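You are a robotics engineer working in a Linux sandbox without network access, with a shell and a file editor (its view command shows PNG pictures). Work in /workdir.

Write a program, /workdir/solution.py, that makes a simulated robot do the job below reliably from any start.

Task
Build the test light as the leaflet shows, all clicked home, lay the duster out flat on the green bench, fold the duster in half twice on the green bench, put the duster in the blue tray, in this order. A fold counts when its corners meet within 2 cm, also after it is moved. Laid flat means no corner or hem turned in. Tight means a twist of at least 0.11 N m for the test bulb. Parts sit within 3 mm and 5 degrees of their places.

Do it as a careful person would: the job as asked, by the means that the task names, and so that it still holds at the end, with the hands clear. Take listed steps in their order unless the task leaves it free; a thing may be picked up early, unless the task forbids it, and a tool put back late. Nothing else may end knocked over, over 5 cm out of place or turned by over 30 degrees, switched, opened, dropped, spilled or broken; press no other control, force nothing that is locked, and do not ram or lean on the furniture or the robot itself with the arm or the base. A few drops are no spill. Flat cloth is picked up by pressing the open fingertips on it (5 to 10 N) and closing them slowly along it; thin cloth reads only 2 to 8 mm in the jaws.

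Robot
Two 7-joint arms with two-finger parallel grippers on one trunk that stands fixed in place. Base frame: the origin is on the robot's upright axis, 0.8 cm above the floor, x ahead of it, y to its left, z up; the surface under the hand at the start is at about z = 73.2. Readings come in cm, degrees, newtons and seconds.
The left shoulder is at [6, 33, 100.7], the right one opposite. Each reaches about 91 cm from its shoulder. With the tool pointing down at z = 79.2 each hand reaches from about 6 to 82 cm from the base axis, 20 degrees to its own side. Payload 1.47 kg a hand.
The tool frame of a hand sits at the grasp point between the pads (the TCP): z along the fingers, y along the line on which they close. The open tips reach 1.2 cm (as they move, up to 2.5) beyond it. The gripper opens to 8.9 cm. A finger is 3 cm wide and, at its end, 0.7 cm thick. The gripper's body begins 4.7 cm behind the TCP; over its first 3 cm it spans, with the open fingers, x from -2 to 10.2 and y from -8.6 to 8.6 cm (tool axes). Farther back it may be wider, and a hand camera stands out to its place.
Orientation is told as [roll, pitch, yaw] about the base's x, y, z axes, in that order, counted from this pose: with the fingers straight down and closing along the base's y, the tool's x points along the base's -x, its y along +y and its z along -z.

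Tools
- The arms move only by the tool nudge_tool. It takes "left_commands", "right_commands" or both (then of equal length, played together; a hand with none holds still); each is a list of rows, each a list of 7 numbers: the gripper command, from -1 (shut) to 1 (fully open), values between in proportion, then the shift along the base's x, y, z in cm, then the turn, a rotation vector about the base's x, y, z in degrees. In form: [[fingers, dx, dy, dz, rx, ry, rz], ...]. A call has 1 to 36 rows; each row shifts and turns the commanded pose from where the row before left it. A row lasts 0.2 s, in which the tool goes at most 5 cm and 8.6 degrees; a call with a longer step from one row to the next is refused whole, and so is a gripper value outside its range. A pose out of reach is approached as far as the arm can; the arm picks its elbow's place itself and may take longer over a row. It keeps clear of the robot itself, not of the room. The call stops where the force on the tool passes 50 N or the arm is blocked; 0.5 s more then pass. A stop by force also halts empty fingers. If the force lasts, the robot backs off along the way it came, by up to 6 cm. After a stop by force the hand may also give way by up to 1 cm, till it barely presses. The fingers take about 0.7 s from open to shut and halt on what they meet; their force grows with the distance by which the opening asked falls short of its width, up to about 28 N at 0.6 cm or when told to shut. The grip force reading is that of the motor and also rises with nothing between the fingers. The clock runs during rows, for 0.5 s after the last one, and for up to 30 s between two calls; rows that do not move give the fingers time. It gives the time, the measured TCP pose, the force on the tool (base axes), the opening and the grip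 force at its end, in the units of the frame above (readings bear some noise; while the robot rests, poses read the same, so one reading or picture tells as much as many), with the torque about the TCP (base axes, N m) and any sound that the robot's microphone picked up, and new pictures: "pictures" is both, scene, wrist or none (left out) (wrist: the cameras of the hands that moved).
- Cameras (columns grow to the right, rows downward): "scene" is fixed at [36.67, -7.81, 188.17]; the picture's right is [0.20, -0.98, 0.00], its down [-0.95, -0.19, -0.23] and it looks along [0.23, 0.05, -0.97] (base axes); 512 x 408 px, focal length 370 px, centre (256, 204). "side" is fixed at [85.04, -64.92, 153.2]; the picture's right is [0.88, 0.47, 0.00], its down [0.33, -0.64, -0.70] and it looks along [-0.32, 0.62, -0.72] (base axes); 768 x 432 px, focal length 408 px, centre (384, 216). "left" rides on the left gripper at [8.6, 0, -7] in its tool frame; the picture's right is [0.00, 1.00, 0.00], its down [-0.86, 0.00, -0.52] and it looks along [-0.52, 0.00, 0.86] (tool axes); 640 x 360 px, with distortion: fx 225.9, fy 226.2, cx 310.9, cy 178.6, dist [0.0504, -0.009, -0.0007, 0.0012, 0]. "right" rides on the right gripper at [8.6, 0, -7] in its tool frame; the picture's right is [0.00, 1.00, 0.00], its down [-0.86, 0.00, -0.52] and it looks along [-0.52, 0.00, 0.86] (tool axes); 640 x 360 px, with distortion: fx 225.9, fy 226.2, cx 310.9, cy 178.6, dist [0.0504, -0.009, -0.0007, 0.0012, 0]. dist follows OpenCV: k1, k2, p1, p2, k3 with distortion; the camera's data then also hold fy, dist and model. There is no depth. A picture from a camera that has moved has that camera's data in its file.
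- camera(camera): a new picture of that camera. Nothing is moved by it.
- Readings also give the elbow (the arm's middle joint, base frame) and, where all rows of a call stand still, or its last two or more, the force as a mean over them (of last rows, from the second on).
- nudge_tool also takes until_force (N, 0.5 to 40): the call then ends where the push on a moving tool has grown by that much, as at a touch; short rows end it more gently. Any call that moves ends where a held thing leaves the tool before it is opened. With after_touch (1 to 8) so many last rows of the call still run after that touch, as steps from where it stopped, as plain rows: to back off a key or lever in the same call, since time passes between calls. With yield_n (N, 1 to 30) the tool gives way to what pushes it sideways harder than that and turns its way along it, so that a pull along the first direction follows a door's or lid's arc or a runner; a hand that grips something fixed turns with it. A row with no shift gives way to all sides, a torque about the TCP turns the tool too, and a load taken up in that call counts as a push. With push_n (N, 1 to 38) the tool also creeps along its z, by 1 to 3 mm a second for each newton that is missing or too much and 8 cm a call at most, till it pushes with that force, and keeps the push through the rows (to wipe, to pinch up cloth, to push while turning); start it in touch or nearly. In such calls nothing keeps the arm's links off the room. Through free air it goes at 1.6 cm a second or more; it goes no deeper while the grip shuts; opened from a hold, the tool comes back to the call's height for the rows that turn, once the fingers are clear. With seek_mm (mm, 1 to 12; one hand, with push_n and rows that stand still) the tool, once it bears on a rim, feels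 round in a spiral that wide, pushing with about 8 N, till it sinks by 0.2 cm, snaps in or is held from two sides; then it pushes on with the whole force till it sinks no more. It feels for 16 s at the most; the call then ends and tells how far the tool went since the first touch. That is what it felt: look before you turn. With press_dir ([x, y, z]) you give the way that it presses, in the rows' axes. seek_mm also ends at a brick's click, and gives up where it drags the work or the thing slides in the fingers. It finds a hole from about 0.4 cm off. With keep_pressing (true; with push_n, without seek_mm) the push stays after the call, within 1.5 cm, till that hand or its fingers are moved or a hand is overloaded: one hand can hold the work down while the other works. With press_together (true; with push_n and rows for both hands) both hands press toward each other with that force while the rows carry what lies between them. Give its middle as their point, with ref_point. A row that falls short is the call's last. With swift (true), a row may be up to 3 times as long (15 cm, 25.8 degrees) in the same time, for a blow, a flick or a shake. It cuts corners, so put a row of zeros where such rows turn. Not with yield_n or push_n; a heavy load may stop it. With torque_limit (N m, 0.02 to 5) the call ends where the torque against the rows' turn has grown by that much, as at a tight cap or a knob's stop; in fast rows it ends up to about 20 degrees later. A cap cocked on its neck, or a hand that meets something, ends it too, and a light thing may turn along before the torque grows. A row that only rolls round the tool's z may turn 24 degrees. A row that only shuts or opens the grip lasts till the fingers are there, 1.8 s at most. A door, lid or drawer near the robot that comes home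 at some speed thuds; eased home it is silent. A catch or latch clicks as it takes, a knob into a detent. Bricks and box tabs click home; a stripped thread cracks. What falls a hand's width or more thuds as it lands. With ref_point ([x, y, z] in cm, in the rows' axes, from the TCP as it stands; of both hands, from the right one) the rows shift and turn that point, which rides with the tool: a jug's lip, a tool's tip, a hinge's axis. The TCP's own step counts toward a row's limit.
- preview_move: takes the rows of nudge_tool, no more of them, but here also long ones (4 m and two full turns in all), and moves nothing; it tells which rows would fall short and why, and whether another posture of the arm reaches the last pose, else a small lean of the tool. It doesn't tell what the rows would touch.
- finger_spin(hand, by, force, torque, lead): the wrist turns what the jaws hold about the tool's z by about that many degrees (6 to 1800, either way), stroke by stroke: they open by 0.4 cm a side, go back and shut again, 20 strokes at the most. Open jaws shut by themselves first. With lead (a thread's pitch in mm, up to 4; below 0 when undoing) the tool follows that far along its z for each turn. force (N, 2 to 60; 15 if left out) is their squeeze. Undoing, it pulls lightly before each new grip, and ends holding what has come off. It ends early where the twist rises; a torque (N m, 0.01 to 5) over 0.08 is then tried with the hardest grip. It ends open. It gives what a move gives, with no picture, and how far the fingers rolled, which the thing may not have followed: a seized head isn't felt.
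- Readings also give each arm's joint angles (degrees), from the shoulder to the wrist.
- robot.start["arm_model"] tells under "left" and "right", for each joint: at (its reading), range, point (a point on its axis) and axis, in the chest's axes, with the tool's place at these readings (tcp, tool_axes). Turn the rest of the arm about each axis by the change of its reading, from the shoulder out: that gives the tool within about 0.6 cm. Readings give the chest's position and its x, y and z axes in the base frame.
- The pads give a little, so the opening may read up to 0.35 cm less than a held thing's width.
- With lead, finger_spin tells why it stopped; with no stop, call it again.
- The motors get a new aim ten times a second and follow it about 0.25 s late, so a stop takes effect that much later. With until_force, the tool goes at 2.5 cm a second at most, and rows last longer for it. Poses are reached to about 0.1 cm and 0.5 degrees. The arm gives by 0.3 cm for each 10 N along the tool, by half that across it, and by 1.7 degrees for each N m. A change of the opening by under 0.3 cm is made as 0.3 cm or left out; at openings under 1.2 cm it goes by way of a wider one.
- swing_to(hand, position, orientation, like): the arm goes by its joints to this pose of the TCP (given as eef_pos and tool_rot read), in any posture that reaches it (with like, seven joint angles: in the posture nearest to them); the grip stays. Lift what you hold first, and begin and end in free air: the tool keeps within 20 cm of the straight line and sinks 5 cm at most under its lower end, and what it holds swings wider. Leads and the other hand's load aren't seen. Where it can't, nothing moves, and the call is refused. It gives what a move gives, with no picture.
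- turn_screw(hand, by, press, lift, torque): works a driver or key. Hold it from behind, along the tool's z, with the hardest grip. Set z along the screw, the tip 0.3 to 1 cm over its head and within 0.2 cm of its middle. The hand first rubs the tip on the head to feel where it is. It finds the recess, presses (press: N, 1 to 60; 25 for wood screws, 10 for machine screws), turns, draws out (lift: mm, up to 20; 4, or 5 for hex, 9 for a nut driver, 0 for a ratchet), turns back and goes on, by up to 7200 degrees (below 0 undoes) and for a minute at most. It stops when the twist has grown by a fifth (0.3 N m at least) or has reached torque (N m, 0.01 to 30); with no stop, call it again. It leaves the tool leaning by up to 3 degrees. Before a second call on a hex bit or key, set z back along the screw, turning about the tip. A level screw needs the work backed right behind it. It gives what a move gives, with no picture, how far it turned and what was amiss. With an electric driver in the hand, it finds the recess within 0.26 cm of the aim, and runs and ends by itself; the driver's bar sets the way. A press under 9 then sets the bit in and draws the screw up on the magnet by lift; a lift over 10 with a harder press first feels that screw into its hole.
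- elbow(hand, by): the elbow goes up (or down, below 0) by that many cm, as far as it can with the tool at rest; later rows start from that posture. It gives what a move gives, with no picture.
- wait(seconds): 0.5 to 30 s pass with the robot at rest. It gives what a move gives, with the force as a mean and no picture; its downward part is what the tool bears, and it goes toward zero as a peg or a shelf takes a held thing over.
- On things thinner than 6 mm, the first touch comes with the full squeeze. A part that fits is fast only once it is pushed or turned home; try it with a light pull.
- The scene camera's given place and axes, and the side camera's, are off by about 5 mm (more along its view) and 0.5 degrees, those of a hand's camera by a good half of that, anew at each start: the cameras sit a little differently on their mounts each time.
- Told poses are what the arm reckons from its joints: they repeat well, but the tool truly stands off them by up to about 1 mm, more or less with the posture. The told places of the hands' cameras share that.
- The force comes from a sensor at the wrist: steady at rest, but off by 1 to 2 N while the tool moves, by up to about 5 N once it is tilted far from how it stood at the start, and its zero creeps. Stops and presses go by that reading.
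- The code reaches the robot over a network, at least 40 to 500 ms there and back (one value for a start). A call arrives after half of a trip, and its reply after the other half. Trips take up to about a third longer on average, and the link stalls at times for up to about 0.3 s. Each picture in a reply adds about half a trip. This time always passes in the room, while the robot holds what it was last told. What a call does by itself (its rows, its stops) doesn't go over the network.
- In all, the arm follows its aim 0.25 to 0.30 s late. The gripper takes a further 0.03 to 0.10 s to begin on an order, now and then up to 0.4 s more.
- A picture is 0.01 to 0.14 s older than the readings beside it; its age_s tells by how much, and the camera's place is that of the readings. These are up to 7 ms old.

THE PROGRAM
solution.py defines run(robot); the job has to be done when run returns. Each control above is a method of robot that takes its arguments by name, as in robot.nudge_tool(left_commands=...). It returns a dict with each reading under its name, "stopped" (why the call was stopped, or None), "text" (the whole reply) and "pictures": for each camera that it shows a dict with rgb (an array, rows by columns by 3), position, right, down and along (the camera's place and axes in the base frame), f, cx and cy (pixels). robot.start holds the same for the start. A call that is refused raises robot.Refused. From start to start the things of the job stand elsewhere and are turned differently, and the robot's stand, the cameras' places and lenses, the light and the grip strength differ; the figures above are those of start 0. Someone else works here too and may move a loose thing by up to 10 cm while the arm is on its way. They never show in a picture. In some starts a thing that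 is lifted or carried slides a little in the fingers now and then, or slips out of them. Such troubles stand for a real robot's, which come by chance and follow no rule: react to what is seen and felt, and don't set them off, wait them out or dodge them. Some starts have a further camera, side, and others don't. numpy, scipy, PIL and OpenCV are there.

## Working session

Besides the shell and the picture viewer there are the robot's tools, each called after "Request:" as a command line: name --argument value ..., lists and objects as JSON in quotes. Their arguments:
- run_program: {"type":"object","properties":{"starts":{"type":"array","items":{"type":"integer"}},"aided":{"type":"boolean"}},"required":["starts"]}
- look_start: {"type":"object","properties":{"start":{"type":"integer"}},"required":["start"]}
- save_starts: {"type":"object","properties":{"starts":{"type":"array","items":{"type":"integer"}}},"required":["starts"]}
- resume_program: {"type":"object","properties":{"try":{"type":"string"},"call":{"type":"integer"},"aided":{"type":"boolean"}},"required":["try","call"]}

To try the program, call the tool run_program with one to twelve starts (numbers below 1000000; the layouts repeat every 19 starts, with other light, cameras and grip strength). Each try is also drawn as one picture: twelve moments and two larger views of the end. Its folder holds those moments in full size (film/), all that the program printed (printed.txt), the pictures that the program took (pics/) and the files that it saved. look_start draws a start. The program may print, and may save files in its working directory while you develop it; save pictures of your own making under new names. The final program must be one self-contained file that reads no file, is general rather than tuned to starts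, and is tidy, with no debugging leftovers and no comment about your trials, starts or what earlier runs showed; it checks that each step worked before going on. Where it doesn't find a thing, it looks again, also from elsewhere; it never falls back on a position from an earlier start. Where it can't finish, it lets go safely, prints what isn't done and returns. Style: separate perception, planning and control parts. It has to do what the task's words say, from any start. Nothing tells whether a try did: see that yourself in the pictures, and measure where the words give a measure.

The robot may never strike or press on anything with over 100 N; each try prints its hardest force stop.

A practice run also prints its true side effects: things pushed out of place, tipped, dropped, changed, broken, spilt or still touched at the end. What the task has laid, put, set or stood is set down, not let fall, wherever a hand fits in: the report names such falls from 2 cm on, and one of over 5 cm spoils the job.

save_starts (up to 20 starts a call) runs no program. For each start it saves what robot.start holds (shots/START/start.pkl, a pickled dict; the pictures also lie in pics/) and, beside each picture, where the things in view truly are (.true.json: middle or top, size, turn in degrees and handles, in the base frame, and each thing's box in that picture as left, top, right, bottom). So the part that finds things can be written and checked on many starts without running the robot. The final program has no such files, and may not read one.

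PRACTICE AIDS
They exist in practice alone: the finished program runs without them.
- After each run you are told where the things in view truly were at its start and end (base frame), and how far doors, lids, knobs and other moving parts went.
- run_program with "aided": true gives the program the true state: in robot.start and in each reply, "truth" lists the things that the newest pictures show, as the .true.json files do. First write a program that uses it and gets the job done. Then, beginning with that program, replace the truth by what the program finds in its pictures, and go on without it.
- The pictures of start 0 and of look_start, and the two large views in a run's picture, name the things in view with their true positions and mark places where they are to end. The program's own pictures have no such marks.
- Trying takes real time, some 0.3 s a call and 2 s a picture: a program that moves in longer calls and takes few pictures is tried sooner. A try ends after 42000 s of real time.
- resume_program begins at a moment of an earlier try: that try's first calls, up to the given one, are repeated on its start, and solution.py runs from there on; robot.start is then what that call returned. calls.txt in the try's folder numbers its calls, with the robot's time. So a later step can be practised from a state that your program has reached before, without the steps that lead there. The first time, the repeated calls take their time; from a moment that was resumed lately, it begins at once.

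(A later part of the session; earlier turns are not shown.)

View /workdir/m.png

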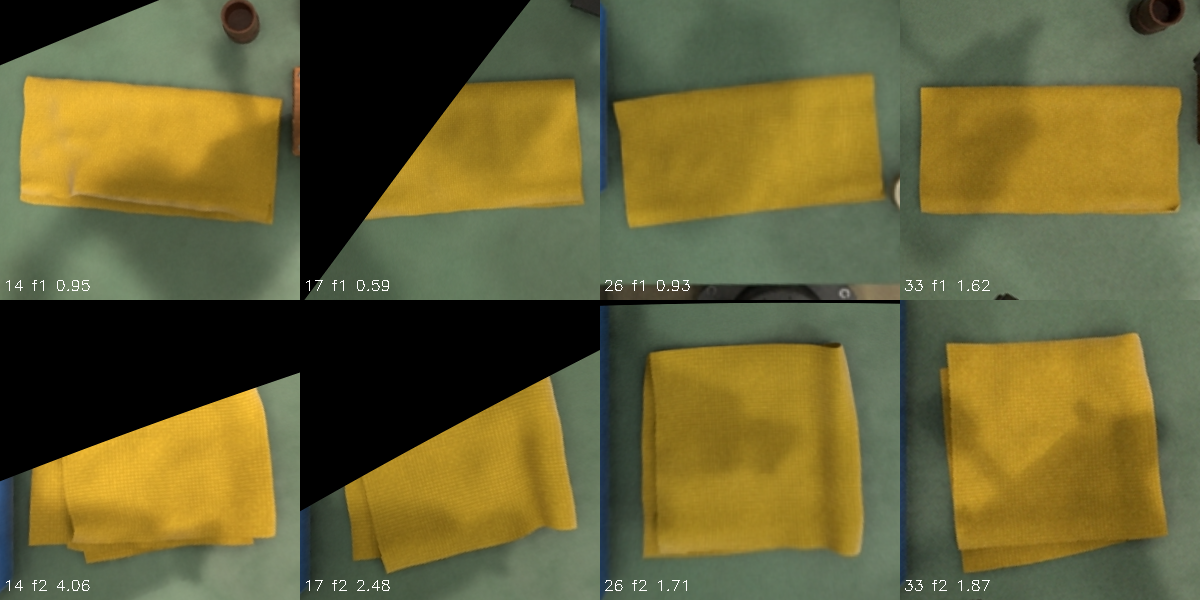

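```bash
cd /workdir && for k in 10 14 17 26 33 1 11 29; do echo "== $k"; awk '/order/{p=1} p' runs/074_start$k/log.txt | awk '/f2/{print; exit} {print}' | grep -v order | cut -c6-150; done; diff /tmp/src_074/80_duster.py src/80_duster.py; diff /tmp/src_074/55_fold.py src/55_fold.py | head -40; grep -n "HEM_\|PLEAT\|PRESS_H\|TUG_O\|DUSTER_SIDE =" src/00* src/10* /tmp/src_074/00* /tmp/src_074/10*
```

```text
== 10
  before #131 al 14.3 14.3 -13.0 -13.0 ac -5.2 -5.5 -5.6 -5.6 z 0.3 0.1 0.1 0.2
  pinch[0.23] #132 al 11.2 12.2 -10.6 -10.6 ac -5.2 -5.1 -5.7 -5.8 z 0.2 0.1 0.1 0.2
  down #133 al -10.5 -12.3 -10.6 -10.8 ac -5.7 -5.0 -5.9 -5.7 z 0.1 0.4 0.2 0.3
look 10 #139 f2 1.81 v31 1 a1.03 [-2.9 35.5] [13.7 13.5] [14.6 13.3] [[-6.5, -5.9, -6.7, -6.6], [5.8, 7.5, 5.9, 6.0]]
== 14
  before #156 al 13.2 14.2 -13.2 -13.1 ac -5.5 -5.6 -5.4 -4.7 z 0.1 0.0 0.0 0.1
  pinch[0.24] #157 al 10.0 12.4 -10.7 -10.3 ac -5.9 -5.9 -5.4 -4.8 z 0.1 0.0 0.0 0.1
  down #158 al -9.3 -13.3 -10.6 -10.4 ac -7.1 -6.0 -6.1 -5.7 z 0.4 0.1 0.1 0.3
look 14 #167 f2 4.06 v39 0 a1.10 [-3.4 35.9] [10.1 13.7] [16.3 13. ] [[-7.0, -5.4, -5.8, -5.6], [5.1, 8.9, 6.4, 6.0]]
== 17
  before #142 al 14.1 14.4 -12.9 -13.1 ac -5.1 -5.6 -5.3 -5.7 z 0.1 0.0 0.0 0.1
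  pinch[1.12] #143 al 11.2 11.9 -10.3 -10.5 ac -5.4 -5.8 -5.3 -5.6 z 0.2 0.0 0.0 0.1
  before #146 al 13.3 14.0 -13.3 -13.6 ac -5.1 -5.3 -5.1 -5.5 z 0.1 0.0 0.0 0.1
  pinch[1.12] #147 al 10.6 11.8 -10.6 -10.9 ac -5.3 -5.5 -5.3 -5.5 z 0.2 0.0 0.0 0.1
  before #150 al 14.3 15.3 -12.0 -12.4 ac -5.3 -5.3 -5.0 -5.3 z 0.1 0.0 0.0 0.2
  pinch[0.88] #151 al 11.3 12.6 -9.1 -9.3 ac -6.2 -6.3 -5.5 -5.6 z 0.1 0.0 0.0 0.2
  before #154 al 12.7 13.9 -12.8 -12.9 ac -5.8 -5.9 -5.1 -5.3 z 0.1 0.0 0.0 0.2
  pinch[0.32] #155 al 9.1 10.7 -9.2 -9.2 ac -6.5 -6.6 -6.0 -6.3 z 0.1 0.0 0.0 0.2
  down #156 al -9.4 -11.2 -9.2 -8.9 ac -6.2 -6.5 -6.6 -7.3 z 0.0 0.1 0.2 0.2
look 17 #165 f2 2.48 v36 1 a1.06 [-3.  35.7] [13.6 13.4] [14.8 13.8] [[-5.8, -5.7, -6.2, -7.1], [6.2, 8.1, 6.2, 6.0]]
== 26
  before #165 al 14.0 14.8 -12.9 -12.9 ac -5.3 -5.7 -5.7 -5.8 z -0.1 -0.2 -0.2 -0.1
  pinch[0.32] #166 al 10.8 12.1 -10.4 -10.5 ac -5.3 -5.7 -5.9 -5.9 z -0.1 -0.2 -0.2 -0.1
  down #167 al -10.2 -11.9 -10.7 -10.7 ac -6.0 -6.3 -5.7 -5.9 z -0.2 -0.1 0.0 0.1
look 26 #173 f2 1.71 v35 1 a1.03 [-2.8 35.6] [13.7 13.4] [14.3 13.2] [[-7.1, -7.3, -6.8, -6.9], [5.6, 7.3, 6.0, 6.1]]
== 33
  before #152 al 13.5 14.5 -13.0 -13.1 ac -5.1 -5.6 -5.6 -5.5 z 1.3 0.1 0.1 0.2
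  pinch[0.34] #153 al 9.0 10.2 -10.5 -10.6 ac -6.5 -7.4 -5.7 -5.7 z 1.3 0.1 0.1 0.2
  down #154 al -9.8 -10.3 -10.8 -10.7 ac -6.9 -7.6 -6.0 -6.2 z 0.1 0.7 0.3 0.5
look 33 #160 f2 1.87 v36 1 a1.04 [-3.3 35.5] [15.  13.4] [13.8 13.1] [[-6.8, -7.5, -5.7, -6.0], [5.8, 6.5, 6.8, 6.7]]
== 1
  before #147 al 12.8 14.2 -12.9 -12.5 ac -6.2 -4.9 -5.9 -5.7 z -0.1 -0.1 -0.1 0.6
  pinch[0.32] #148 al 9.5 11.4 -10.6 -9.9 ac -6.7 -5.3 -5.8 -5.7 z -0.1 -0.1 -0.1 0.6
  down #149 al -10.1 -11.9 -10.4 -10.4 ac -6.6 -3.9 -6.7 -5.6 z 0.0 -0.1 0.2 0.8
look 1 #155 f2 3.28 v33 1 a1.06 [-3.  35.3] [14.8 13.8] [13.2 13.9] [[-7.6, -4.8, -7.6, -6.7], [5.4, 7.2, 5.8, 5.8]]
== 11
  before #171 al 13.4 14.2 -13.1 -12.9 ac 3.9 5.3 5.3 5.6 z 0.8 -0.0 -0.0 -0.0
  pinch[0.41] #172 al 10.2 11.1 -10.4 -9.6 ac 4.0 5.4 4.6 5.5 z 0.8 -0.0 -0.0 -0.0
  down #173 al -10.4 -11.3 -13.3 -9.5 ac 4.2 4.4 3.6 5.9 z -0.0 0.1 -0.0 -0.0
look 11 #182 f2 4.40 v38 1 a1.00 [-2.6 36.7] [12.6 13. ] [13.  12.1] [[-6.1, -6.4, -5.9, -7.8], [-4.6, -5.3, -7.5, -3.5]]
== 29
  before #130 al 14.3 14.2 -13.3 -12.6 ac -3.9 -5.4 -4.3 -5.6 z 0.2 0.0 0.0 0.0
  pinch[0.4] #131 al 11.9 11.7 -10.6 -10.0 ac -4.3 -5.6 -2.5 -4.3 z 0.2 0.0 0.0 0.0
  down #132 al -12.3 -14.0 -11.3 -9.9 ac -3.9 -3.5 -1.6 -4.8 z 0.2 0.2 0.3 0.0
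look 29 #138 f2 4.21 v31 0 a1.13 [-1.7 35.7] [13.1 13.4] [16.1 15.1] [[-6.5, -6.2, -4.2, -7.1], [6.7, 8.4, 5.9, 4.3]]
101c101
<         held = duster.corners()[int(lay.along[0] < 0)] + last - first - 0.8 * lay.along
---
>         held = duster.corners()[int(lay.along[0] < 0)] + last - first - lay.width / 2 * lay.along
106,110c106,107
<         team.fingers(1.3, 2.5, 4, 5)
<         team.move(raised(down, 3), opening=5, step=1.5)
<         team.move(down, opening=1.3, step=1)
<         team.fingers(1.3, 1.3, 1.3, push=5)
<         team.move(raised(down, 4), step=1.5)
---
>         team.fingers(0, 0, *np.linspace(1.3, lay.width + 0.6, 5), slide=at_height(-lay.along / 2, 0), push=F1[0])
>         team.move(raised(np.array([hand.pose for hand in team.hands]), 4), step=1.5)
129c126
<         team.fingers(1.3, 2.2, 3, 3, 3, 3, shift=at_height(0.5 * lay.along, 0.3))
---
>         team.fingers(1.3, 1.7, 2.1, 2.5, 3, slide=at_height(0.6 * lay.along, 0.35))
69c69
<         swept = np.linspace(*line, 15)[:, None] + (start + np.arange(18)[:, None]) * along
---
>         swept = np.linspace(*line, 15)[:, None] + (start + np.arange(3, 19)[:, None]) * along
90,94c90,94
<     hang = DUSTER_SIDE - 2.9
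<     way = [(0, hang + 2.8, 0), (0, hang + 1.5, 0), (4, hang - 0.8, 0), (8, hang - 3.7, 0), (15.5, hang - 12.5, 0),
<            (11.5, 8.5, 0), (7, 5, 0), (3, 2.2, 0), (3.4, 0.6, 0)]
<     return easiest(plan_lay(scene, space, hands, held + 1.3 * unit(free - held), (0.1, 0.9), unit((free - held).sum(0)), 3.2, way,
<                             (4, 1, 7, -2, 10, 13)) for held, free in (corners, corners[::-1]))
---
>     hang = DUSTER_SIDE - HEM_INSET - HEM_WIDTH / 2
>     way = [(0, hang + 2.8, 0), (0, hang + 1.5, 0), (4, hang - 0.6, 0), (8.2, hang - 3, 0), (18, 12, 0),
>            (17.5, 8.3, 0), (14.3, 6.3, 0), (11.3, 3.8, 0), (9.3, 2, 0), (9.9, PRESS_HEIGHT, 0)]
>     return easiest(plan_lay(scene, space, hands, held + HEM_INSET * unit(free - held), (0.07, 0.93), unit((free - held).sum(0)),
>                             HEM_WIDTH, way, (-1, -4, 2, -7, 5, 8, 11)) for held, free in (corners, corners[::-1]))
151c151
< F2, ST = [1.2, 0.65, 8], [2.2, 1.5, 12]
---
> F1, F2, ST = [5], [1.2, 0.65, 8], [2.2, 1.5, 12]
src/10_models.py:14:DUSTER_SIDE = 27.4
src/10_models.py:15:TUG_OPENING, PLEAT_WIDTH = 1.5, 6.5
src/10_models.py:16:HEM_INSET, HEM_WIDTH = 3.3, 4.0
src/10_models.py:17:PRESS_HEIGHT = 0.4  # From here the fingertips feel their way down onto the cloth.
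/tmp/src_074/10_models.py:14:DUSTER_SIDE = 27.4
/tmp/src_074/10_models.py:15:TUG_OPENING, PLEAT_WIDTH = 1.5, 6.5
/tmp/src_074/10_models.py:16:PRESS_HEIGHT = 0.4  # From here the fingertips feel their way down onto the cloth.
```

```bash
cd /workdir && cat > /tmp/a.py <<'E'
import glob,pickle,numpy as np
np.set_printoptions(precision=2,suppress=True,linewidth=190)
R=[]
for f in sorted(glob.glob('runs/07[2-5]_start*/v/*.pkl')):
    t=pickle.load(open(f,'rb'))['truth'].get('duster')
    if t and t['lies_open']>.93:
        C=np.array(t['own_corners']); d=lambda i,j:np.linalg.norm(C[i]-C[j]); e=C[2]-C[0]
        R.append([int(f.split('start')[1].split('/')[0]),t['lies_open'],d(0,1),d(1,2),d(2,3),d(3,0),d(0,2)/2**.5,d(1,3)/2**.5,np.degrees(np.arctan2(e[1],e[0]))])
R=np.unique(np.round(R,2),axis=0); print(len(R),R.max(0)); print(R[R[:,1]>.965][::2]); print(t)
E
python /tmp/a.py
```

```text
121 [ 36.     0.99  27.65  27.49  27.73  27.73  27.76  27.21 -22.27]
[[   1.      0.97   27.11   27.2    27.51   26.91   27.4    26.96 -134.16]
 [   1.      0.97   27.37   27.22   27.42   26.62   27.74   26.57  -41.9 ]
 [   1.      0.98   27.51   27.47   27.39   26.66   27.73   26.76  -40.55]
 [   7.      0.97   26.01   25.41   26.83   27.44   27.06   25.75  -41.4 ]
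 [   7.      0.97   26.1    25.51   26.94   27.24   27.15   25.7   -41.62]
 [   7.      0.97   26.47   27.     27.53   27.64   27.54   26.77  -42.09]
 [   7.      0.97   26.63   26.72   27.45   27.39   27.36   26.73  -27.56]
 [   7.      0.97   26.78   27.04   27.09   27.02   26.99   26.97  -31.07]
 [   7.      0.97   26.97   26.52   27.34   27.19   27.41   26.6   -35.13]
 [   7.      0.97   27.05   26.72   27.63   27.26   27.55   26.77  -31.57]
 [   7.      0.98   25.42   25.53   27.42   27.33   27.37   25.4   -37.76]
 [   7.      0.98   25.48   25.6    27.32   27.55   27.19   25.73  -41.94]
 [   7.      0.98   25.95   25.36   27.25   27.36   27.48   25.41  -29.27]
 [   7.      0.98   26.     25.52   27.19   27.53   27.3    25.77  -31.55]
 [   7.      0.98   26.04   25.41   27.14   27.55   27.21   25.81  -41.31]
 [   7.      0.98   26.09   25.41   27.25   27.61   27.32   25.81  -31.88]
 [   7.      0.98   26.12   25.56   27.22   27.39   27.37   25.72  -30.08]
 [   7.      0.98   26.15   25.6    27.38   27.15   27.46   25.63  -41.24]
 [   7.      0.99   24.67   25.76   27.6    27.73   26.96   25.85  -43.83]
 [   7.      0.99   24.88   25.73   27.4    27.73   26.91   25.9   -43.3 ]
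 [   7.      0.99   26.02   25.8    27.49   27.21   27.52   25.68  -32.83]
 [  10.      0.97   27.54   26.48   27.28   27.2    27.34   26.9   -49.72]
 [  10.      0.97   27.65   26.86   26.97   27.22   27.33   27.01  -49.51]
 [  11.      0.98   27.26   27.36   27.33   26.75   27.31   27.04 -138.67]
 [  12.      0.98   27.31   27.39   27.12   26.82   27.21   27.1   -37.5 ]
 [  14.      0.97   27.04   27.38   27.26   26.65   27.34   26.82  -52.57]
 [  14.      0.97   27.1    27.43   27.23   26.71   27.34   26.88  -51.83]
 [  17.      0.97   27.33   26.56   27.06   27.18   27.27   26.8   -49.  ]
 [  26.      0.98   27.43   27.15   27.41   27.56   27.76   27.    -29.11]
 [  29.      0.97   27.55   26.59   27.39   27.21   27.41   26.96  -50.02]
 [  30.      0.98   27.57   27.47   27.33   26.89   27.52   27.1  -139.06]
 [  33.      0.97   27.18   27.47   27.11   26.77   27.26   27.    -51.11]]
{'name': 'duster', 'centre': [44.3, 22.7, 74.7], 'corners': [[51.1, 29.4, 73.8], [40.7, 29.1, 75.9], [37.3, 17.8, 73.9], [50.3, 17.0, 74.1]], 'top_z': 77.7, 'own_corners': [[51.1, 29.4, 73.8], [48.8, 29.0, 73.7], [47.9, 27.9, 73.7], [43.7, 30.0, 75.6]], 'lies_open': 0.22}
```

```bash
cd /workdir && sed -n 1,112p src/00_head.py | grep -n "def \|\"\"\"" | cut -c1-150 | head -70; cat dev/shots.py; cat l.sh
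cat > dev/v.py <<'E'
def flip(f,d,roll,inset=1.0,w=2.8,side=1.7,far=True,lift=0):
    C=d.corners(); held,free=(C[1],C[0]) if far else C; along=unit((free-held).sum(0)); ac=unit(held[0]-held[1]); S=f.scene.space(); st=[]
    for h,a,b,s in zip(f.cell.hands,held,free,(-1,1)):
        a=a+s*side*ac; b=b+s*side*ac; p=a+inset*along; q=b-2.3*along; L=length(q-p); u=unit(q-p)
        way=np.array([(0,.4,0),(1,3,0),(6,8,0),(L/2+1,12.5+lift,roll/3),(L-6,7.8+lift/2,roll*2/3),(L-1.5,3,roll),(L,.6,roll),(L+4,1.5,roll),(L+5,6,roll)])
        P,c=cloth_poses(S,h,at_height(p+np.outer(way[:,0],u),way[:,1]),pinch_attitudes(ac),w,np.outer(way[:,2],-along)); st.append(P); log(h.side,c)
    lay=Lay(f.cell.hands,np.stack(st,1),along,w,0); t=f.pinch(d,lay,6,(.1,.6))
    t.move(*lay.stations[1:4],step=2); rel(f,'top'); t.move(*lay.stations[4:7],step=1.5); rel(f,'end'); shot(f,'end',2)
    t.fingers(1.3,2.2,3.1,4,4,4,slide=at_height(.5*along,.5*np.sin(np.radians(roll)))); rel(f,'open'); shot(f,'open',2)
    t.move(*lay.stations[7:],step=1.5); rel(f,'off'); shot(f,'off',6); f.folds=[-along]; f.last_seen=free.mean(0)-7*along; return f.look()
def exp(robot):
    f=begin(robot,'074_start10/c101'); d=f.look(); flip(f,d,25)
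E
./build.sh dev/trace.py dev/x1.py dev/y.py dev/v.py
```

```text
1:"""Build the test light, lay the duster flat, fold it twice and put it in the tray.
6:"""
27:    """A step of the job can't be finished."""
31:    """One action went wrong; the step may look again and go on."""
35:    """The robot refused a call and moved nothing."""
38:def unit(v):
43:def length(v):
47:def wrap(angle):
51:def bearing(v):
56:def heading(angle):
61:def at_height(xy, z):
66:def turn(vector):
70:def turn_vector(rotation):
74:def pose_of(position=(0, 0, 0), rotation=np.eye(3)):
81:def inverse(pose):
85:def apply(pose, points):
89:def shifted(pose, offset):
93:def raised(pose, dz):
97:def attitude(azimuth, lean=(0, 0)):
98:    """Tool rotation: the camera side faces `azimuth`, the fingers lean by the level vector `lean`."""
102:def azimuth_and_lean(rotation):
108:def grid(low, high, step):
109:    """Points of a level raster, indexed [x, y]."""
import sys,glob,cv2,numpy as np,os
rows=[]
for a in sys.argv[1:]:
  for r in sorted(glob.glob(f'/workdir/runs/{a}*')):
    fs=sorted(glob.glob(r+'/top*.png')+glob.glob(r+'/shot*.png'),key=os.path.getmtime); i=[j for j,f in enumerate(fs) if 'shot' in f]
    fs=fs[max(i[0]-1,0):] if i else fs[-8:]
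    ims=[cv2.imread(f) for f in fs]; ims=[m if len(m)==200 else cv2.resize(m,(200,200),interpolation=cv2.INTER_AREA) for m in ims]
    if ims: rows.append(np.hstack(ims)[:,:2000])
w=max(r.shape[1] for r in rows); cv2.imwrite('/workdir/m.png',np.vstack([np.pad(r,((0,0),(0,w-r.shape[1]),(0,0))) for r in rows]))
#!/bin/bash
# logs of the last N runs
for d in $(ls -d /workdir/runs/* | tail -${1:-1}); do echo "= $(basename $d)"; grep -E "${2:-.}" $d/log.txt | cut -c6-190 | sed "s/  */ /g; s/[][,'()]//g; s/ #[0-9]*//"; done
```

Request:
resume_program --try "074_start10" --call 101 --aided true

```text
start 10: the program ran to its end; ended at 253 s after 30 calls; force stops 0; side effects: none; picture: runs/077_start10/film.png
truly, at the start (base frame, cm): skirt ring middle [42.9, -14.4, 73.9], turned -165.0 degrees; bulb holder middle [73.3, -5.7, 75.0], turned 55.0 degrees; test bulb middle [46.6, 0.5, 75.0], turned 160.0 degrees; switch module middle [69.5, -13.2, 74.2], turned 115.0 degrees; fuse bridge middle [62.4, 3.1, 73.7], turned 36.0 degrees; pilot neon middle [49.5, -9.0, 73.7], turned 156.0 degrees; probe terminal middle [60.5, -23.7, 73.7], turned 92.0 degrees; duster middle [54.9, 20.9, 74.7], its own corners [[49.1, 29.4, 73.1], [50.1, 19.6, 73.2], [55.7, 14.1, 75.4], [60.2, 25.5, 73.1]], 30% lying open; green bench top [65.2, -29.4, 73.0], turned -98.0 degrees; blue tray top [61.2, 45.5, 73.4], turned -98.0 degrees; solder reel middle [50.1, -39.3, 77.4], turned -98.0 degrees; folded beige shorts middle [46.5, -41.3, 75.4], turned -97.0 degrees; folded beige shorts middle [44.5, -42.5, 73.8], turned -100.0 degrees; leaflet middle [89.4, -8.0, 86.3], turned -93.0 degrees; red tape middle [42.4, -46.7, 77.2], turned -98.0 degrees; dish middle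 [67.5, -47.9, 74.1], turned -98.0 degrees
truly, at the end (base frame, cm): skirt ring middle [42.9, -14.4, 73.9], turned -165.0 degrees; bulb holder middle [73.3, -5.7, 75.0], turned 55.0 degrees; test bulb middle [47.5, -0.3, 75.0], turned -90.0 degrees; switch module middle [69.5, -13.2, 74.2], turned 115.0 degrees; fuse bridge middle [63.0, 1.5, 73.7], turned 1.0 degrees; pilot neon middle [49.5, -9.0, 73.7], turned 156.0 degrees; probe terminal middle [60.5, -23.7, 73.7], turned 92.0 degrees; duster middle [47.5, 20.4, 73.3], its own corners [[42.6, 34.9, 73.1], [40.3, 7.6, 73.2], [40.0, 7.1, 74.0], [42.4, 34.0, 74.5]], 49% lying open; green bench top [65.2, -29.4, 73.0], turned -98.0 degrees; blue tray top [61.2, 45.5, 73.4], turned -98.0 degrees; red tape middle [42.4, -46.7, 77.2], turned -98.0 degrees; folded beige shorts middle [46.5, -41.3, 75.4], turned -97.0 degrees; solder reel middle [50.1, -39.3, 77.4], turned -98.0 degrees; folded beige shorts middle [44.5, -42.5, 73.8], turned -100.0 degrees; dish middle [67.5, -47.9, 74.1], turned -98.0 degrees; grey shorts middle [45.4, -83.5, 76.4], its own corners (two of the hem, then the upper outer ends) [[41.1, -81.8, 73.2], [40.1, -94.8, 73.2], [50.4, -96.2, 73.6], [55.1, -81.9, 73.3]], the middle of its top edge [46.4, -91.3, 73.2], 18% lying open
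```

```bash
cd /workdir && ./l.sh 1 | cut -c1-200
```

```text
= 077_start10
look 10 f0 0.97 v1 1 a0.98 -5.7 28.5 
left 3.972868422759376
right 1.1874074925340719
 lay -1. -0.1 94 7 94 0 c0.0
 pinch0.23 0.23 al 24.6 24.9 0.1 -0.1 ac -14.6 13.0 12.8 -13.6 z 0.1 0.2 1.6 0.2
 top al 11.6 12.1 0.0 0.1 ac -14.8 12.8 13.0 -13.8 z 0.1 0.2 13.5 12.2
 end al 1.4 1.9 0.3 0.2 ac -14.7 12.8 13.0 -13.8 z 0.1 0.3 2.0 0.8
 open al -0.7 -0.2 0.1 -0.5 ac -14.7 12.7 13.2 -13.8 z 0.1 0.2 1.0 1.5
 off al -3.6 -3.2 -2.9 -3.5 ac -14.7 12.7 13.2 -13.8 z 0.1 0.2 1.0 1.5
look 10 f1 1.68 v3 1 a0.97 -12. 28. 12.4 13.2 27.6 27.9 -6.0 -6.7 -7.0 -6.1 14.3 -13.1 -13.6 13.4
```

```bash
cd /workdir && python dev/shots.py 077
```

```text
(no output)
```

View /workdir/m.png

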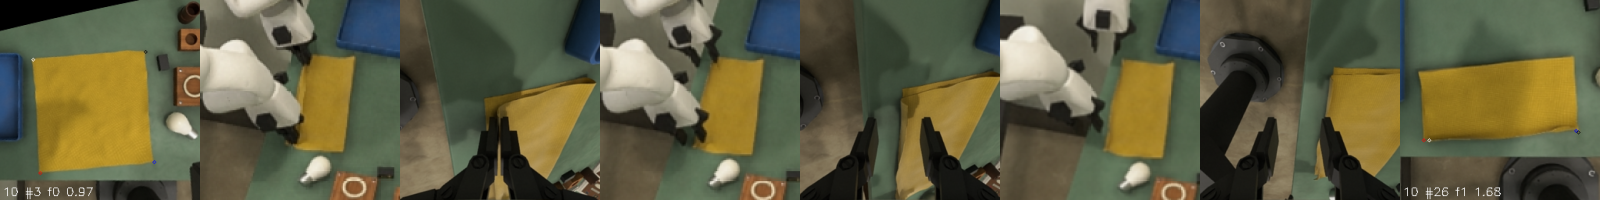

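```bash
cd /workdir && ls runs/077_start10/pics | grep png | tail -8; python - <<'E'
import cv2,glob,numpy as np
fs=sorted(glob.glob('runs/077_start10/pics/*left.png'))[-4:]
ims=[cv2.resize(cv2.imread(f)[120:340,200:420],(400,400),interpolation=cv2.INTER_CUBIC) for f in fs[:3]]
cv2.imwrite('m.png',np.hstack(ims))
E
```

```text
142_left.png
148_side.png
149_left.png
151_side.png
152_left.png
155_side.png
156_left.png
161_left.png
```

View /workdir/m.png

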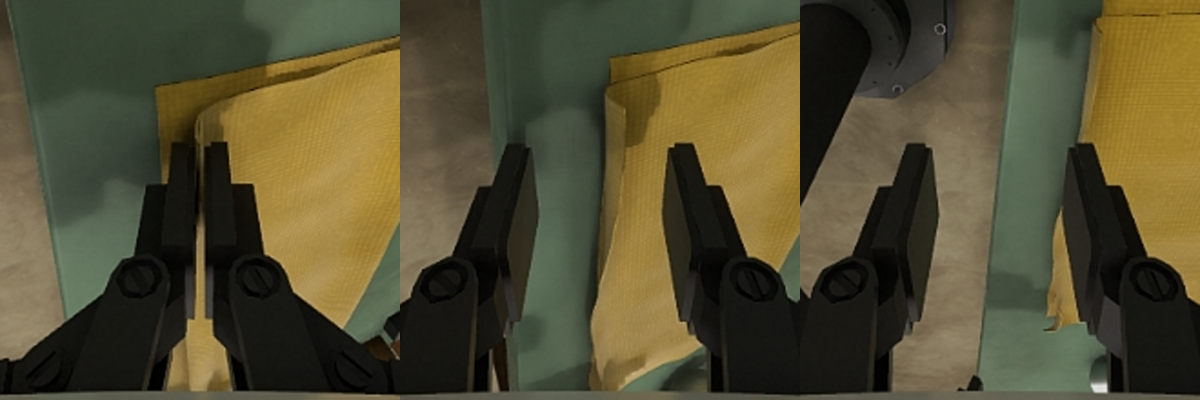

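```bash
cd /workdir && cat > dev/v.py <<'E'
def flip(f,d,roll,inset=1.0,w=2.8,side=1.7,far=True,lift=0):
    C=d.corners(); held,free=(C[1],C[0]) if far else C; along=unit((free-held).sum(0)); ac=unit(held[0]-held[1]); S=f.scene.space(); st=[]
    for h,a,b,s in zip(f.cell.hands,held,free,(-1,1)):
        a=a+s*side*ac; b=b+s*side*ac; p=a+inset*along; q=b-2.6*along; L=length(q-p); u=unit(q-p)
        way=np.array([(0,.4,0),(1,3,0),(6,8,0),(L/2+1,12.5+lift,roll/3),(L-6,7.8+lift/2,roll*2/3),(L-1.5,3,roll),(L,.45,roll),(L+2.3,.45,roll),(L+5,6,roll)])
        P,c=cloth_poses(S,h,at_height(p+np.outer(way[:,0],u),way[:,1]),pinch_attitudes(ac),w,np.outer(way[:,2],-along)); st.append(P)
    lay=Lay(f.cell.hands,np.stack(st,1),along,w,0); t=f.pinch(d,lay,6,(.1,.6))
    t.move(*lay.stations[1:7],step=1.8); rel(f,'end')
    t.fingers(1.3,2.2,3.1,3.1,slide=at_height(.5*along,0)); rel(f,'open')
    t.move(lay.stations[7],step=.6); rel(f,'stroke'); shot(f,'s',2)
    t.fingers(3.1,3.1,3.1,push=5); rel(f,'press')
    t.move(lay.stations[8],step=1.5); rel(f,'off'); shot(f,'off',6); f.folds=[-along]; f.last_seen=free.mean(0)-7*along; return f.look()
def exp(robot):
    f=begin(robot,'074_start10/c101'); d=f.look(); d=flip(f,d,0); f.fold_second(d); f.look()
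E
./build.sh dev/trace.py dev/x1.py dev/y.py dev/v.py
```

```text
(no output)
```

Request:
resume_program --try "074_start10" --call 101 --aided true

```text
start 10: the program ran to its end; ended at 286 s after 42 calls; force stops 0; side effects: none; picture: runs/078_start10/film.png
truly, at the start (base frame, cm): skirt ring middle [42.9, -14.4, 73.9], turned -165.0 degrees; bulb holder middle [73.3, -5.7, 75.0], turned 55.0 degrees; test bulb middle [46.6, 0.5, 75.0], turned 160.0 degrees; switch module middle [69.5, -13.2, 74.2], turned 115.0 degrees; fuse bridge middle [62.4, 3.1, 73.7], turned 36.0 degrees; pilot neon middle [49.5, -9.0, 73.7], turned 156.0 degrees; probe terminal middle [60.5, -23.7, 73.7], turned 92.0 degrees; duster middle [54.9, 20.9, 74.7], its own corners [[49.1, 29.4, 73.1], [50.1, 19.6, 73.2], [55.7, 14.1, 75.4], [60.2, 25.5, 73.1]], 30% lying open; green bench top [65.2, -29.4, 73.0], turned -98.0 degrees; blue tray top [61.2, 45.5, 73.4], turned -98.0 degrees; solder reel middle [50.1, -39.3, 77.4], turned -98.0 degrees; folded beige shorts middle [46.5, -41.3, 75.4], turned -97.0 degrees; folded beige shorts middle [44.5, -42.5, 73.8], turned -100.0 degrees; leaflet middle [89.4, -8.0, 86.3], turned -93.0 degrees; red tape middle [42.4, -46.7, 77.2], turned -98.0 degrees; dish middle [67.5, -47.9, 74.1], turned -98.0 degrees
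truly, at the end (base frame, cm): skirt ring middle [42.9, -14.4, 73.9], turned -165.0 degrees; bulb holder middle [73.3, -5.7, 75.0], turned 55.0 degrees; test bulb middle [47.5, -0.3, 75.0], turned -90.0 degrees; switch module middle [69.5, -13.2, 74.2], turned 115.0 degrees; fuse bridge middle [63.0, 1.5, 73.7], turned 1.0 degrees; pilot neon middle [49.5, -9.0, 73.7], turned 156.0 degrees; probe terminal middle [60.5, -23.7, 73.7], turned 92.0 degrees; duster middle [57.6, 26.3, 73.5], its own corners [[52.4, 33.4, 73.8], [51.6, 33.7, 73.9], [53.7, 33.9, 73.1], [53.2, 32.1, 75.0]], 25% lying open; green bench top [65.2, -29.4, 73.0], turned -98.0 degrees; blue tray top [61.2, 45.5, 73.4], turned -98.0 degrees; red tape middle [42.4, -46.7, 77.2], turned -98.0 degrees; folded beige shorts middle [46.5, -41.3, 75.4], turned -97.0 degrees; solder reel middle [50.1, -39.3, 77.4], turned -98.0 degrees; folded beige shorts middle [44.5, -42.5, 73.8], turned -100.0 degrees; blue tray middle [61.2, 45.5, 74.4], turned -98.0 degrees; dish middle [67.5, -47.9, 74.1], turned -98.0 degrees
```

```bash
cd /workdir && ./l.sh 1 | cut -c1-200; python dev/shots.py 078
```

```text
= 078_start10
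look 10 f0 0.97 v1 1 a0.98 -5.7 28.5 
 lay -1. -0.1 94 0 94 0 c0.0
 pinch0.23 0.23 al 24.7 24.8 0.1 -0.1 ac -14.2 13.4 13.7 -13.3 z 0.1 0.2 1.0 0.1
 end al 2.0 2.1 -0.4 0.2 ac -14.2 13.2 13.9 -13.4 z 0.1 0.1 1.0 0.2
 open al 0.5 0.6 0.3 -0.5 ac -14.1 13.2 13.7 -13.3 z 0.1 0.1 1.1 1.7
 stroke al 0.5 0.7 0.4 -0.2 ac -14.2 13.3 13.8 -13.4 z 0.1 0.1 1.1 1.7
 press al 0.7 0.8 0.5 -0.3 ac -14.1 13.2 13.7 -13.3 z 0.1 0.1 1.1 1.8
 off al -2.1 -1.9 -2.3 -2.9 ac -14.2 13.2 13.7 -13.3 z 0.1 0.1 1.1 1.7
look 10 f1 1.96 v3 1 a0.97 -12.8 27.9 12.1 13.2 27.7 27.6 -6.6 -6.9 -6.6 -5.9 14.2 -13.2 -13.6 13.4
 lay -0. -1. 4 0 c0.1
 order 2 1 0 3
 before al 14.6 14.1 -13.2 -12.4 ac -5.4 -5.7 -5.4 -4.6 z 1.1 0.1 0.1 1.7
 pinch0.39 al 11.2 10.7 -10.5 -9.6 ac -6.5 -6.9 -5.2 -4.1 z 1.1 0.1 0.1 1.5
 down al -11.6 -11.1 -10.9 -9.6 ac -4.3 -6.3 -5.5 -4.3 z 0.1 1.0 0.9 1.9
look 10 f2 2.66 v5 1 a1.02 -3. 35.5 13.2 13.6 13.8 14.4 -4.8 -6.9 -6.1 -5.1 7.0 6.5 6.3 5.1
```

View /workdir/m.png

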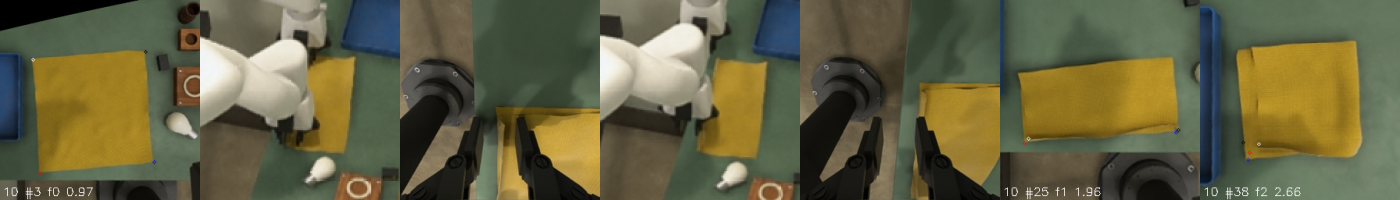

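```bash
cd /workdir && cat > dev/v.py <<'E'
def flip(f,d,roll,inset=1.0,w=2.8,side=1.7,far=True,zr=3,short=3.6):
    C=d.corners(); held,free=(C[1],C[0]) if far else C; along=unit((free-held).sum(0)); ac=unit(held[0]-held[1]); S=f.scene.space(); st=[]
    for h,a,b,s in zip(f.cell.hands,held,free,(-1,1)):
        a=a+s*side*ac; b=b+s*side*ac; p=a+inset*along; L=length(b-p); u=unit(b-p)
        way=np.array([(0,.4,0),(1,3,0),(6,8,0),(L/2-.5,12,roll/3),(L-8,7.5,roll*2/3),(L-short,zr,roll),(L,5,0),(L-1.2,3,0),(L-1.2,.5,0),(L-1.2,3,0),(L-4.6,3,-3),(L-4.6,.5,-3),(L-3,4,0)])
        A=[attitude(bearing(ac),-along*r) for r in way[:,2]]
        P=tips_at(at_height(p+np.outer(way[:,0],u),way[:,1]),np.array(A),1.3); st.append(P); log(S.clearance(P,2).min(),S.strain(h,P).max())
    lay=Lay(f.cell.hands,np.stack(st,1),along,w,0); t=f.pinch(d,lay,6,(.1,.6))
    t.move(*lay.stations[1:6],step=1.8); rel(f,'end')
    t.fingers(1.3,2.2,3.1,3.1,slide=at_height(.3*along,0)); rel(f,'open'); shot(f,'s',2)
    t.move(lay.stations[6]); t.move(*lay.stations[7:9],step=1,opening=1.3); t.fingers(1.3,1.3,1.3,push=5); t.move(lay.stations[9]); rel(f,'pressed'); shot(f,'s',2)
    t.move(*lay.stations[10:12],step=1.5); t.fingers(1.3,1.3,2.1,2.9,3.7,4.5,slide=at_height(.5*along,0),push=5); rel(f,'swept')
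    t.move(lay.stations[12],step=1.5); rel(f,'off'); shot(f,'off',6); f.folds=[-along]; f.last_seen=free.mean(0)-7*along; return f.look()
def exp(robot):
    f=begin(robot,'074_start10/c101'); d=f.look(); d=flip(f,d,35); f.fold_second(d); f.look()
E
./build.sh dev/trace.py dev/x1.py dev/y.py dev/v.py; grep -n -A22 "^def gripper_boxes" src/10_models.py; python -c "
import pickle;d=pickle.load(open('shots/0/start.pkl','rb'));print([j['range'] for j in d['arm_model']['left']['joints']] if 'joints' in d['arm_model']['left'] else d['arm_model']['left'].keys())"
```

```text
34:def gripper_boxes(opening):
35-    """Low and high corners of boxes round one half of the gripper; the other half is mirrored in y."""
36-    tip, pad = tip_reach(opening), opening / 2
37-    return np.array([[(-PAD_HALF_WIDTH, pad, tip - 4), (PAD_HALF_WIDTH, pad + 0.68, tip)],
38-                     [(-0.9, pad, tip - 4), (0.9, pad + 1.25, tip - 0.85)],
39-                     [(-1.4, pad, tip - 5.2), (1.4, pad + 2.4, tip - 3.9)],
40-                     [(-1.3, 0.6 * pad, -8.5), (1.3, min(pad + 4.9, 8.6), tip - 5.2)],
41-                     [(-3.4, -1, -26), (3.4, 5.1, -4.3)],
42-                     [(-6, -1, -26), (5, 3.5, -7.4)],
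43-                     [(5, -1, -12), (11.8, 1.9, -6)]])
44-
45-
46-def box(low, high):
47-    return np.array(list(itertools.product(*zip(low, high))), float)
48-
49-
50-def slab(size_x, size_y, bottom, top):
51-    return box((-size_x / 2, -size_y / 2, bottom), (size_x / 2, size_y / 2, top))
52-
53-
54-def lathe(*profile, angles=range(0, 360, 15)):
55-    """Corners of a body turned about z from (height, radius) pairs."""
56-    return np.concatenate([at_height(heading(np.array(angles)) * radius, z) for z, radius in profile])
dict_keys(['at', 'range', 'point', 'axis', 'slides', 'tcp', 'tool_axes'])
```

Request:
resume_program --try "074_start10" --call 101 --aided true

```text
start 10: the program ran to its end; ended at 293 s after 49 calls; force stops 0; side effects: none; picture: runs/079_start10/film.png
truly, at the start (base frame, cm): skirt ring middle [42.9, -14.4, 73.9], turned -165.0 degrees; bulb holder middle [73.3, -5.7, 75.0], turned 55.0 degrees; test bulb middle [46.6, 0.5, 75.0], turned 160.0 degrees; switch module middle [69.5, -13.2, 74.2], turned 115.0 degrees; fuse bridge middle [62.4, 3.1, 73.7], turned 36.0 degrees; pilot neon middle [49.5, -9.0, 73.7], turned 156.0 degrees; probe terminal middle [60.5, -23.7, 73.7], turned 92.0 degrees; duster middle [54.9, 20.9, 74.7], its own corners [[49.1, 29.4, 73.1], [50.1, 19.6, 73.2], [55.7, 14.1, 75.4], [60.2, 25.5, 73.1]], 30% lying open; green bench top [65.2, -29.4, 73.0], turned -98.0 degrees; blue tray top [61.2, 45.5, 73.4], turned -98.0 degrees; solder reel middle [50.1, -39.3, 77.4], turned -98.0 degrees; folded beige shorts middle [46.5, -41.3, 75.4], turned -97.0 degrees; folded beige shorts middle [44.5, -42.5, 73.8], turned -100.0 degrees; leaflet middle [89.4, -8.0, 86.3], turned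 -93.0 degrees; red tape middle [42.4, -46.7, 77.2], turned -98.0 degrees; dish middle [67.5, -47.9, 74.1], turned -98.0 degrees
truly, at the end (base frame, cm): skirt ring middle [42.9, -14.4, 73.9], turned -165.0 degrees; bulb holder middle [73.3, -5.7, 75.0], turned 55.0 degrees; test bulb middle [47.5, -0.3, 75.0], turned -90.0 degrees; switch module middle [69.5, -13.2, 74.2], turned 115.0 degrees; fuse bridge middle [63.0, 1.5, 73.7], turned 1.0 degrees; pilot neon middle [49.5, -9.0, 73.7], turned 156.0 degrees; probe terminal middle [60.5, -23.7, 73.7], turned 92.0 degrees; duster middle [57.8, 26.1, 73.4], its own corners [[53.1, 33.5, 73.4], [52.0, 33.8, 73.2], [51.4, 33.9, 73.1], [52.7, 32.3, 74.5]], 26% lying open; green bench top [65.2, -29.4, 73.0], turned -98.0 degrees; blue tray top [61.2, 45.5, 73.4], turned -98.0 degrees; red tape middle [42.4, -46.7, 77.2], turned -98.0 degrees; folded beige shorts middle [46.5, -41.3, 75.4], turned -97.0 degrees; solder reel middle [50.1, -39.3, 77.4], turned -98.0 degrees; folded beige shorts middle [44.5, -42.5, 73.8], turned -100.0 degrees; blue tray middle [61.2, 45.5, 74.4], turned -98.0 degrees; dish middle [67.5, -47.9, 74.1], turned -98.0 degrees
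```

```bash
cd /workdir && ./l.sh 1 | cut -c1-200; python dev/shots.py 079
```

```text
= 079_start10
look 10 f0 0.97 v1 1 a0.98 -5.7 28.5 
1.6613094 inf
1.5217971 1.7081168163163185
 lay -1. -0.1 94 0 94 0 c0.0
 pinch0.2 0.23 al 24.7 24.8 0.0 -0.1 ac -14.2 13.4 13.8 -13.3 z 0.1 0.2 0.1 0.1
 end al 2.5 2.7 -0.4 0.3 ac -14.3 13.2 14.0 -13.4 z 0.1 0.2 2.7 2.6
 open al 1.5 1.7 1.7 1.8 ac -14.3 13.2 14.2 -13.5 z 0.1 0.1 1.3 1.5
 pressed al 0.1 0.3 -0.2 -0.0 ac -14.3 13.2 14.2 -13.5 z 0.1 0.2 1.5 1.7
 swept al 2.0 2.2 2.6 3.1 ac -14.0 13.3 14.3 -13.2 z 0.1 0.1 0.2 0.4
 off al 1.8 2.0 1.9 2.2 ac -14.2 13.1 14.0 -13.4 z 0.1 0.1 1.3 1.4
look 10 f1 1.61 v3 1 a1.01 -11.7 28.1 13.1 13.1 27.7 27.7 -6.1 -6.8 -6.7 -6.6 14.1 -13.2 -14.2 13.3
 lay -0. -1. 5 0 c0.1
 order 2 1 0 3
 before al 14.8 13.9 -13.4 -12.6 ac -5.4 -5.5 -4.9 -5.4 z 1.3 0.1 0.1 1.4
 pinch0.27 al 11.5 10.6 -10.8 -9.7 ac -6.9 -7.0 -5.0 -5.2 z 1.2 0.1 0.1 1.4
 down al -11.3 -11.2 -11.0 -9.8 ac -6.6 -6.0 -4.9 -5.1 z 0.1 0.2 0.4 1.5
look 10 f2 2.49 v5 1 a1.06 -2.8 35.4 13.9 13.9 13.8 14.4 -7.2 -6.6 -5.5 -5.8 6.9 6.9 6.7 5.4
```

View /workdir/m.png

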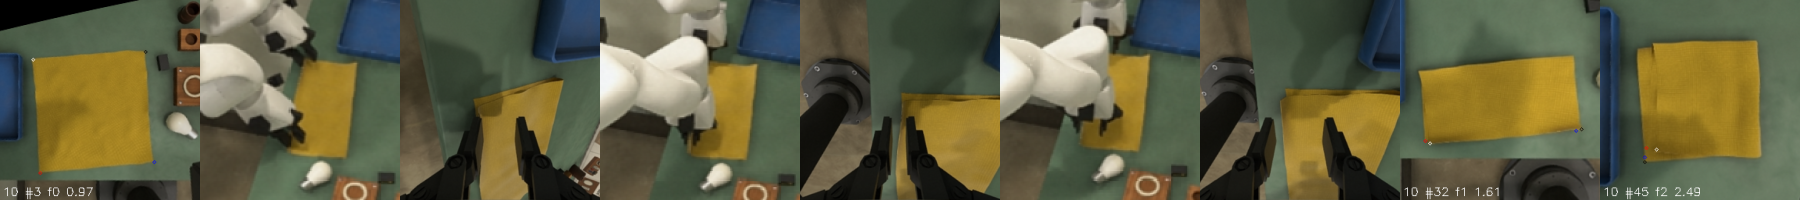

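```bash
cd /workdir; for d in runs/072_start*; do echo "= ${d##*t}"; grep -E "pinch|f1 |f0 .* 1 a|laid|down|hang| lay " $d/log.txt | head -7 | cut -c6-170 | sed "s/  */ /g; s/[][,'()]//g; s/ #[0-9]*//"; done
```

```text
= 1
look 1 f0 0.97 v35 1 a0.98 -0.4 29.7 
look 1 f0 0.98 v36 1 a0.98 -2.1 27.8 
look 1 f0 0.98 v37 1 a0.98 -4. 25.9 
 pinch l 0.25 r 0.22
 lay -1. -0. 92 0 92 28 c11.3
pinch z0.4 along  11.3 12.2 -10.6 -10.3 across -13.9 13.9 15.4 -12.2 z -0. 0.3 -0. 0.2
hang z12.8 along  1. -0.6 -1.8 -1.3 across -12. 13.7 15.9 -11.4 z -0. 0.5 3.3 1.6
= 10
look 10 f0 0.97 v25 1 a0.97 -6.3 27.7 
 pinch l 0.66 r 0.27
 pinch l 0.23
 lay -1. -0. 92 0 92 0 c2.1
pinch z0.1 along  10.7 11.4 -9.6 -11.1 across -14.2 13.4 14.4 -13.  z 0.1 0.2 0.3 0.3
hang z12.2 along -0.9 -0.2 -2.6 -1.  across -14.2 12.7 14.2 -13.1 z 1.2 0.3 2.9 1.6
down z1.0 along -11.1 -11.8 -9.5 -10.8 across -14.4 13.4 14.4 -13.1 z 0.1 0.1 0.2 0.5
= 11
look 11 f0 0.96 v26 1 a0.96 -5.2 30.7 
 pinch l 0.22 r 0.22
 lay -1. -0.1 97 0 97 0 c3.9
pinch z0.1 along  10.8 12. -10.3 -10.3 across -14.9 12.5 14.3 -13.  z 0. 0.2 0. 1.1
hang z12.2 along  0.4 0.1 -0.3 -1.1 across -14.2 12.3 14. -13.3 z 3.2 0. 1.5 1.5
down z0.9 along -10.7 -12.5 -10.3 -10.5 across -14.2 12.6 14.3 -13.5 z 1.4 0. 0.1 0.6
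look 11 f1 2.61 v28 1 a0.98 -8.1 30.3 13.6 13.2 27.7 27.2 -6.0 -13.9 -6.9 13.1 -4.7 14.6 -5.8 -13.0
= 12
look 12 f0 0.98 v30 1 a0.99 -5.9 24.9 
 pinch l 0.24 r 0.31
 lay  1. -0.1 87 0 87 0 c2.2
pinch z0.1 along -10.5 -10.8 10.6 11.9 across  14.1 -13.6 -14.3 13.3 z 0.1 0.3 0.2 0.2
hang z12.3 along -0.2 -1.1 3.8 1.9 across  13.9 -13.5 -14.1 13.1 z 1.9 1.5 1.8 0.2
down z1.0 along -10.8 -11. -10.8 -12.5 across  14. -13.7 -14.9 12.6 z 0.1 0.4 0.1 0.1
look 12 f1 2.05 v32 1 a0.97 -2.8 24.8 13.7 12.  28.1 27.2 -5.5 13.9 -5.9 -13.5 -5.7 -14.9 -7.1 12.6
= 14
look 14 f0 0.97 v31 1 a0.97 -6.6 24.2 
 pinch l 0.29 r 0.29
 lay  1. -0.1 86 0 86 0 c1.3
pinch z0.1 along -10.8 -10.5 12. 11.2 across  13.9 -13.5 -14. 13.6 z -0. 0.3 -0. 0.2
hang z12.2 along  0.2 -0.2 0.9 1.4 across  14.2 -12.8 -14.6 11.7 z 2. 1.4 1.4 0.8
down z1.0 along -10.6 -10.4 -9.9 -9.8 across  14.2 -13.3 -14.5 12.8 z -0. 0.5 -0. -0. 
look 14 f1 1.52 v33 0 a0.90 -9. 24.3 11.4 11.6 28.3 27.6 -5.5 14.5 -6.1 -12.9 -5.7 -14.1 -4.8 13.2
= 17
look 17 f0 0.95 v27 1 a0.96 -6.2 28.6 
 pinch l 0.24 r 1.0
 pinch r 1.04
 pinch r 0.2
 lay -1. -0.1 94 0 94 0 c2.1
pinch z0.1 along  10.9 12.1 -10.2 -10.9 across -14.5 12.8 14.3 -13.2 z 0. 0.1 0. 0.1
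hang z12.2 along  1.2 0.7 -2.2 -0.  across -14.6 12.6 14.6 -11.7 z 2.1 0. 2.3 0.2
= 7
look 7 f0 0.97 v26 1 a0.97  2.8 26.5 
 pinch l 0.67 r 0.23
 pinch l 0.72
 pinch l 0.29
 lay 1. 0.1 97 0 97 0 c3.4
pinch z0.1 along  -9.1 -10.4 11.4 12.2 across  14.8 -12.5 -14.6 13.1 z 0.1 0.5 0.1 0.3
hang z12.2 along  1.9 -1.2 0.2 1.7 across  14. -11.9 -13.7 13.5 z 2.7 1.4 0.1 0.1
= 9
look 9 f0 0.96 v34 1 a0.97 -6.9 27.7 
 pinch l 0.27 r 0.2
 lay 1. 0. 90 0 90 0 c4.3
pinch z0.1 along  -9.4 -10.4 11.9 10.3 across  14.5 -12.5 -14.1 13.5 z 0.1 0.1 0.1 0.4
hang z12.2 along -0.6 0.5 0.5 1.3 across  14.9 -11.5 -15.1 11.8 z 3. 2. 1.6 0.5
down z1.2 along  -9.2 -10.6 -11.1 -11.2 across  14.8 -12.1 -14.4 12.4 z 0.1 0.2 0.8 0.1
look 9 f1 3.00 v36 1 a0.99 -9.1 27.7 12.5 12.  28.4 27.6 -4.9 14.7 -5.8 -12.1 -6.2 -14.4 -6.8 12.4
```

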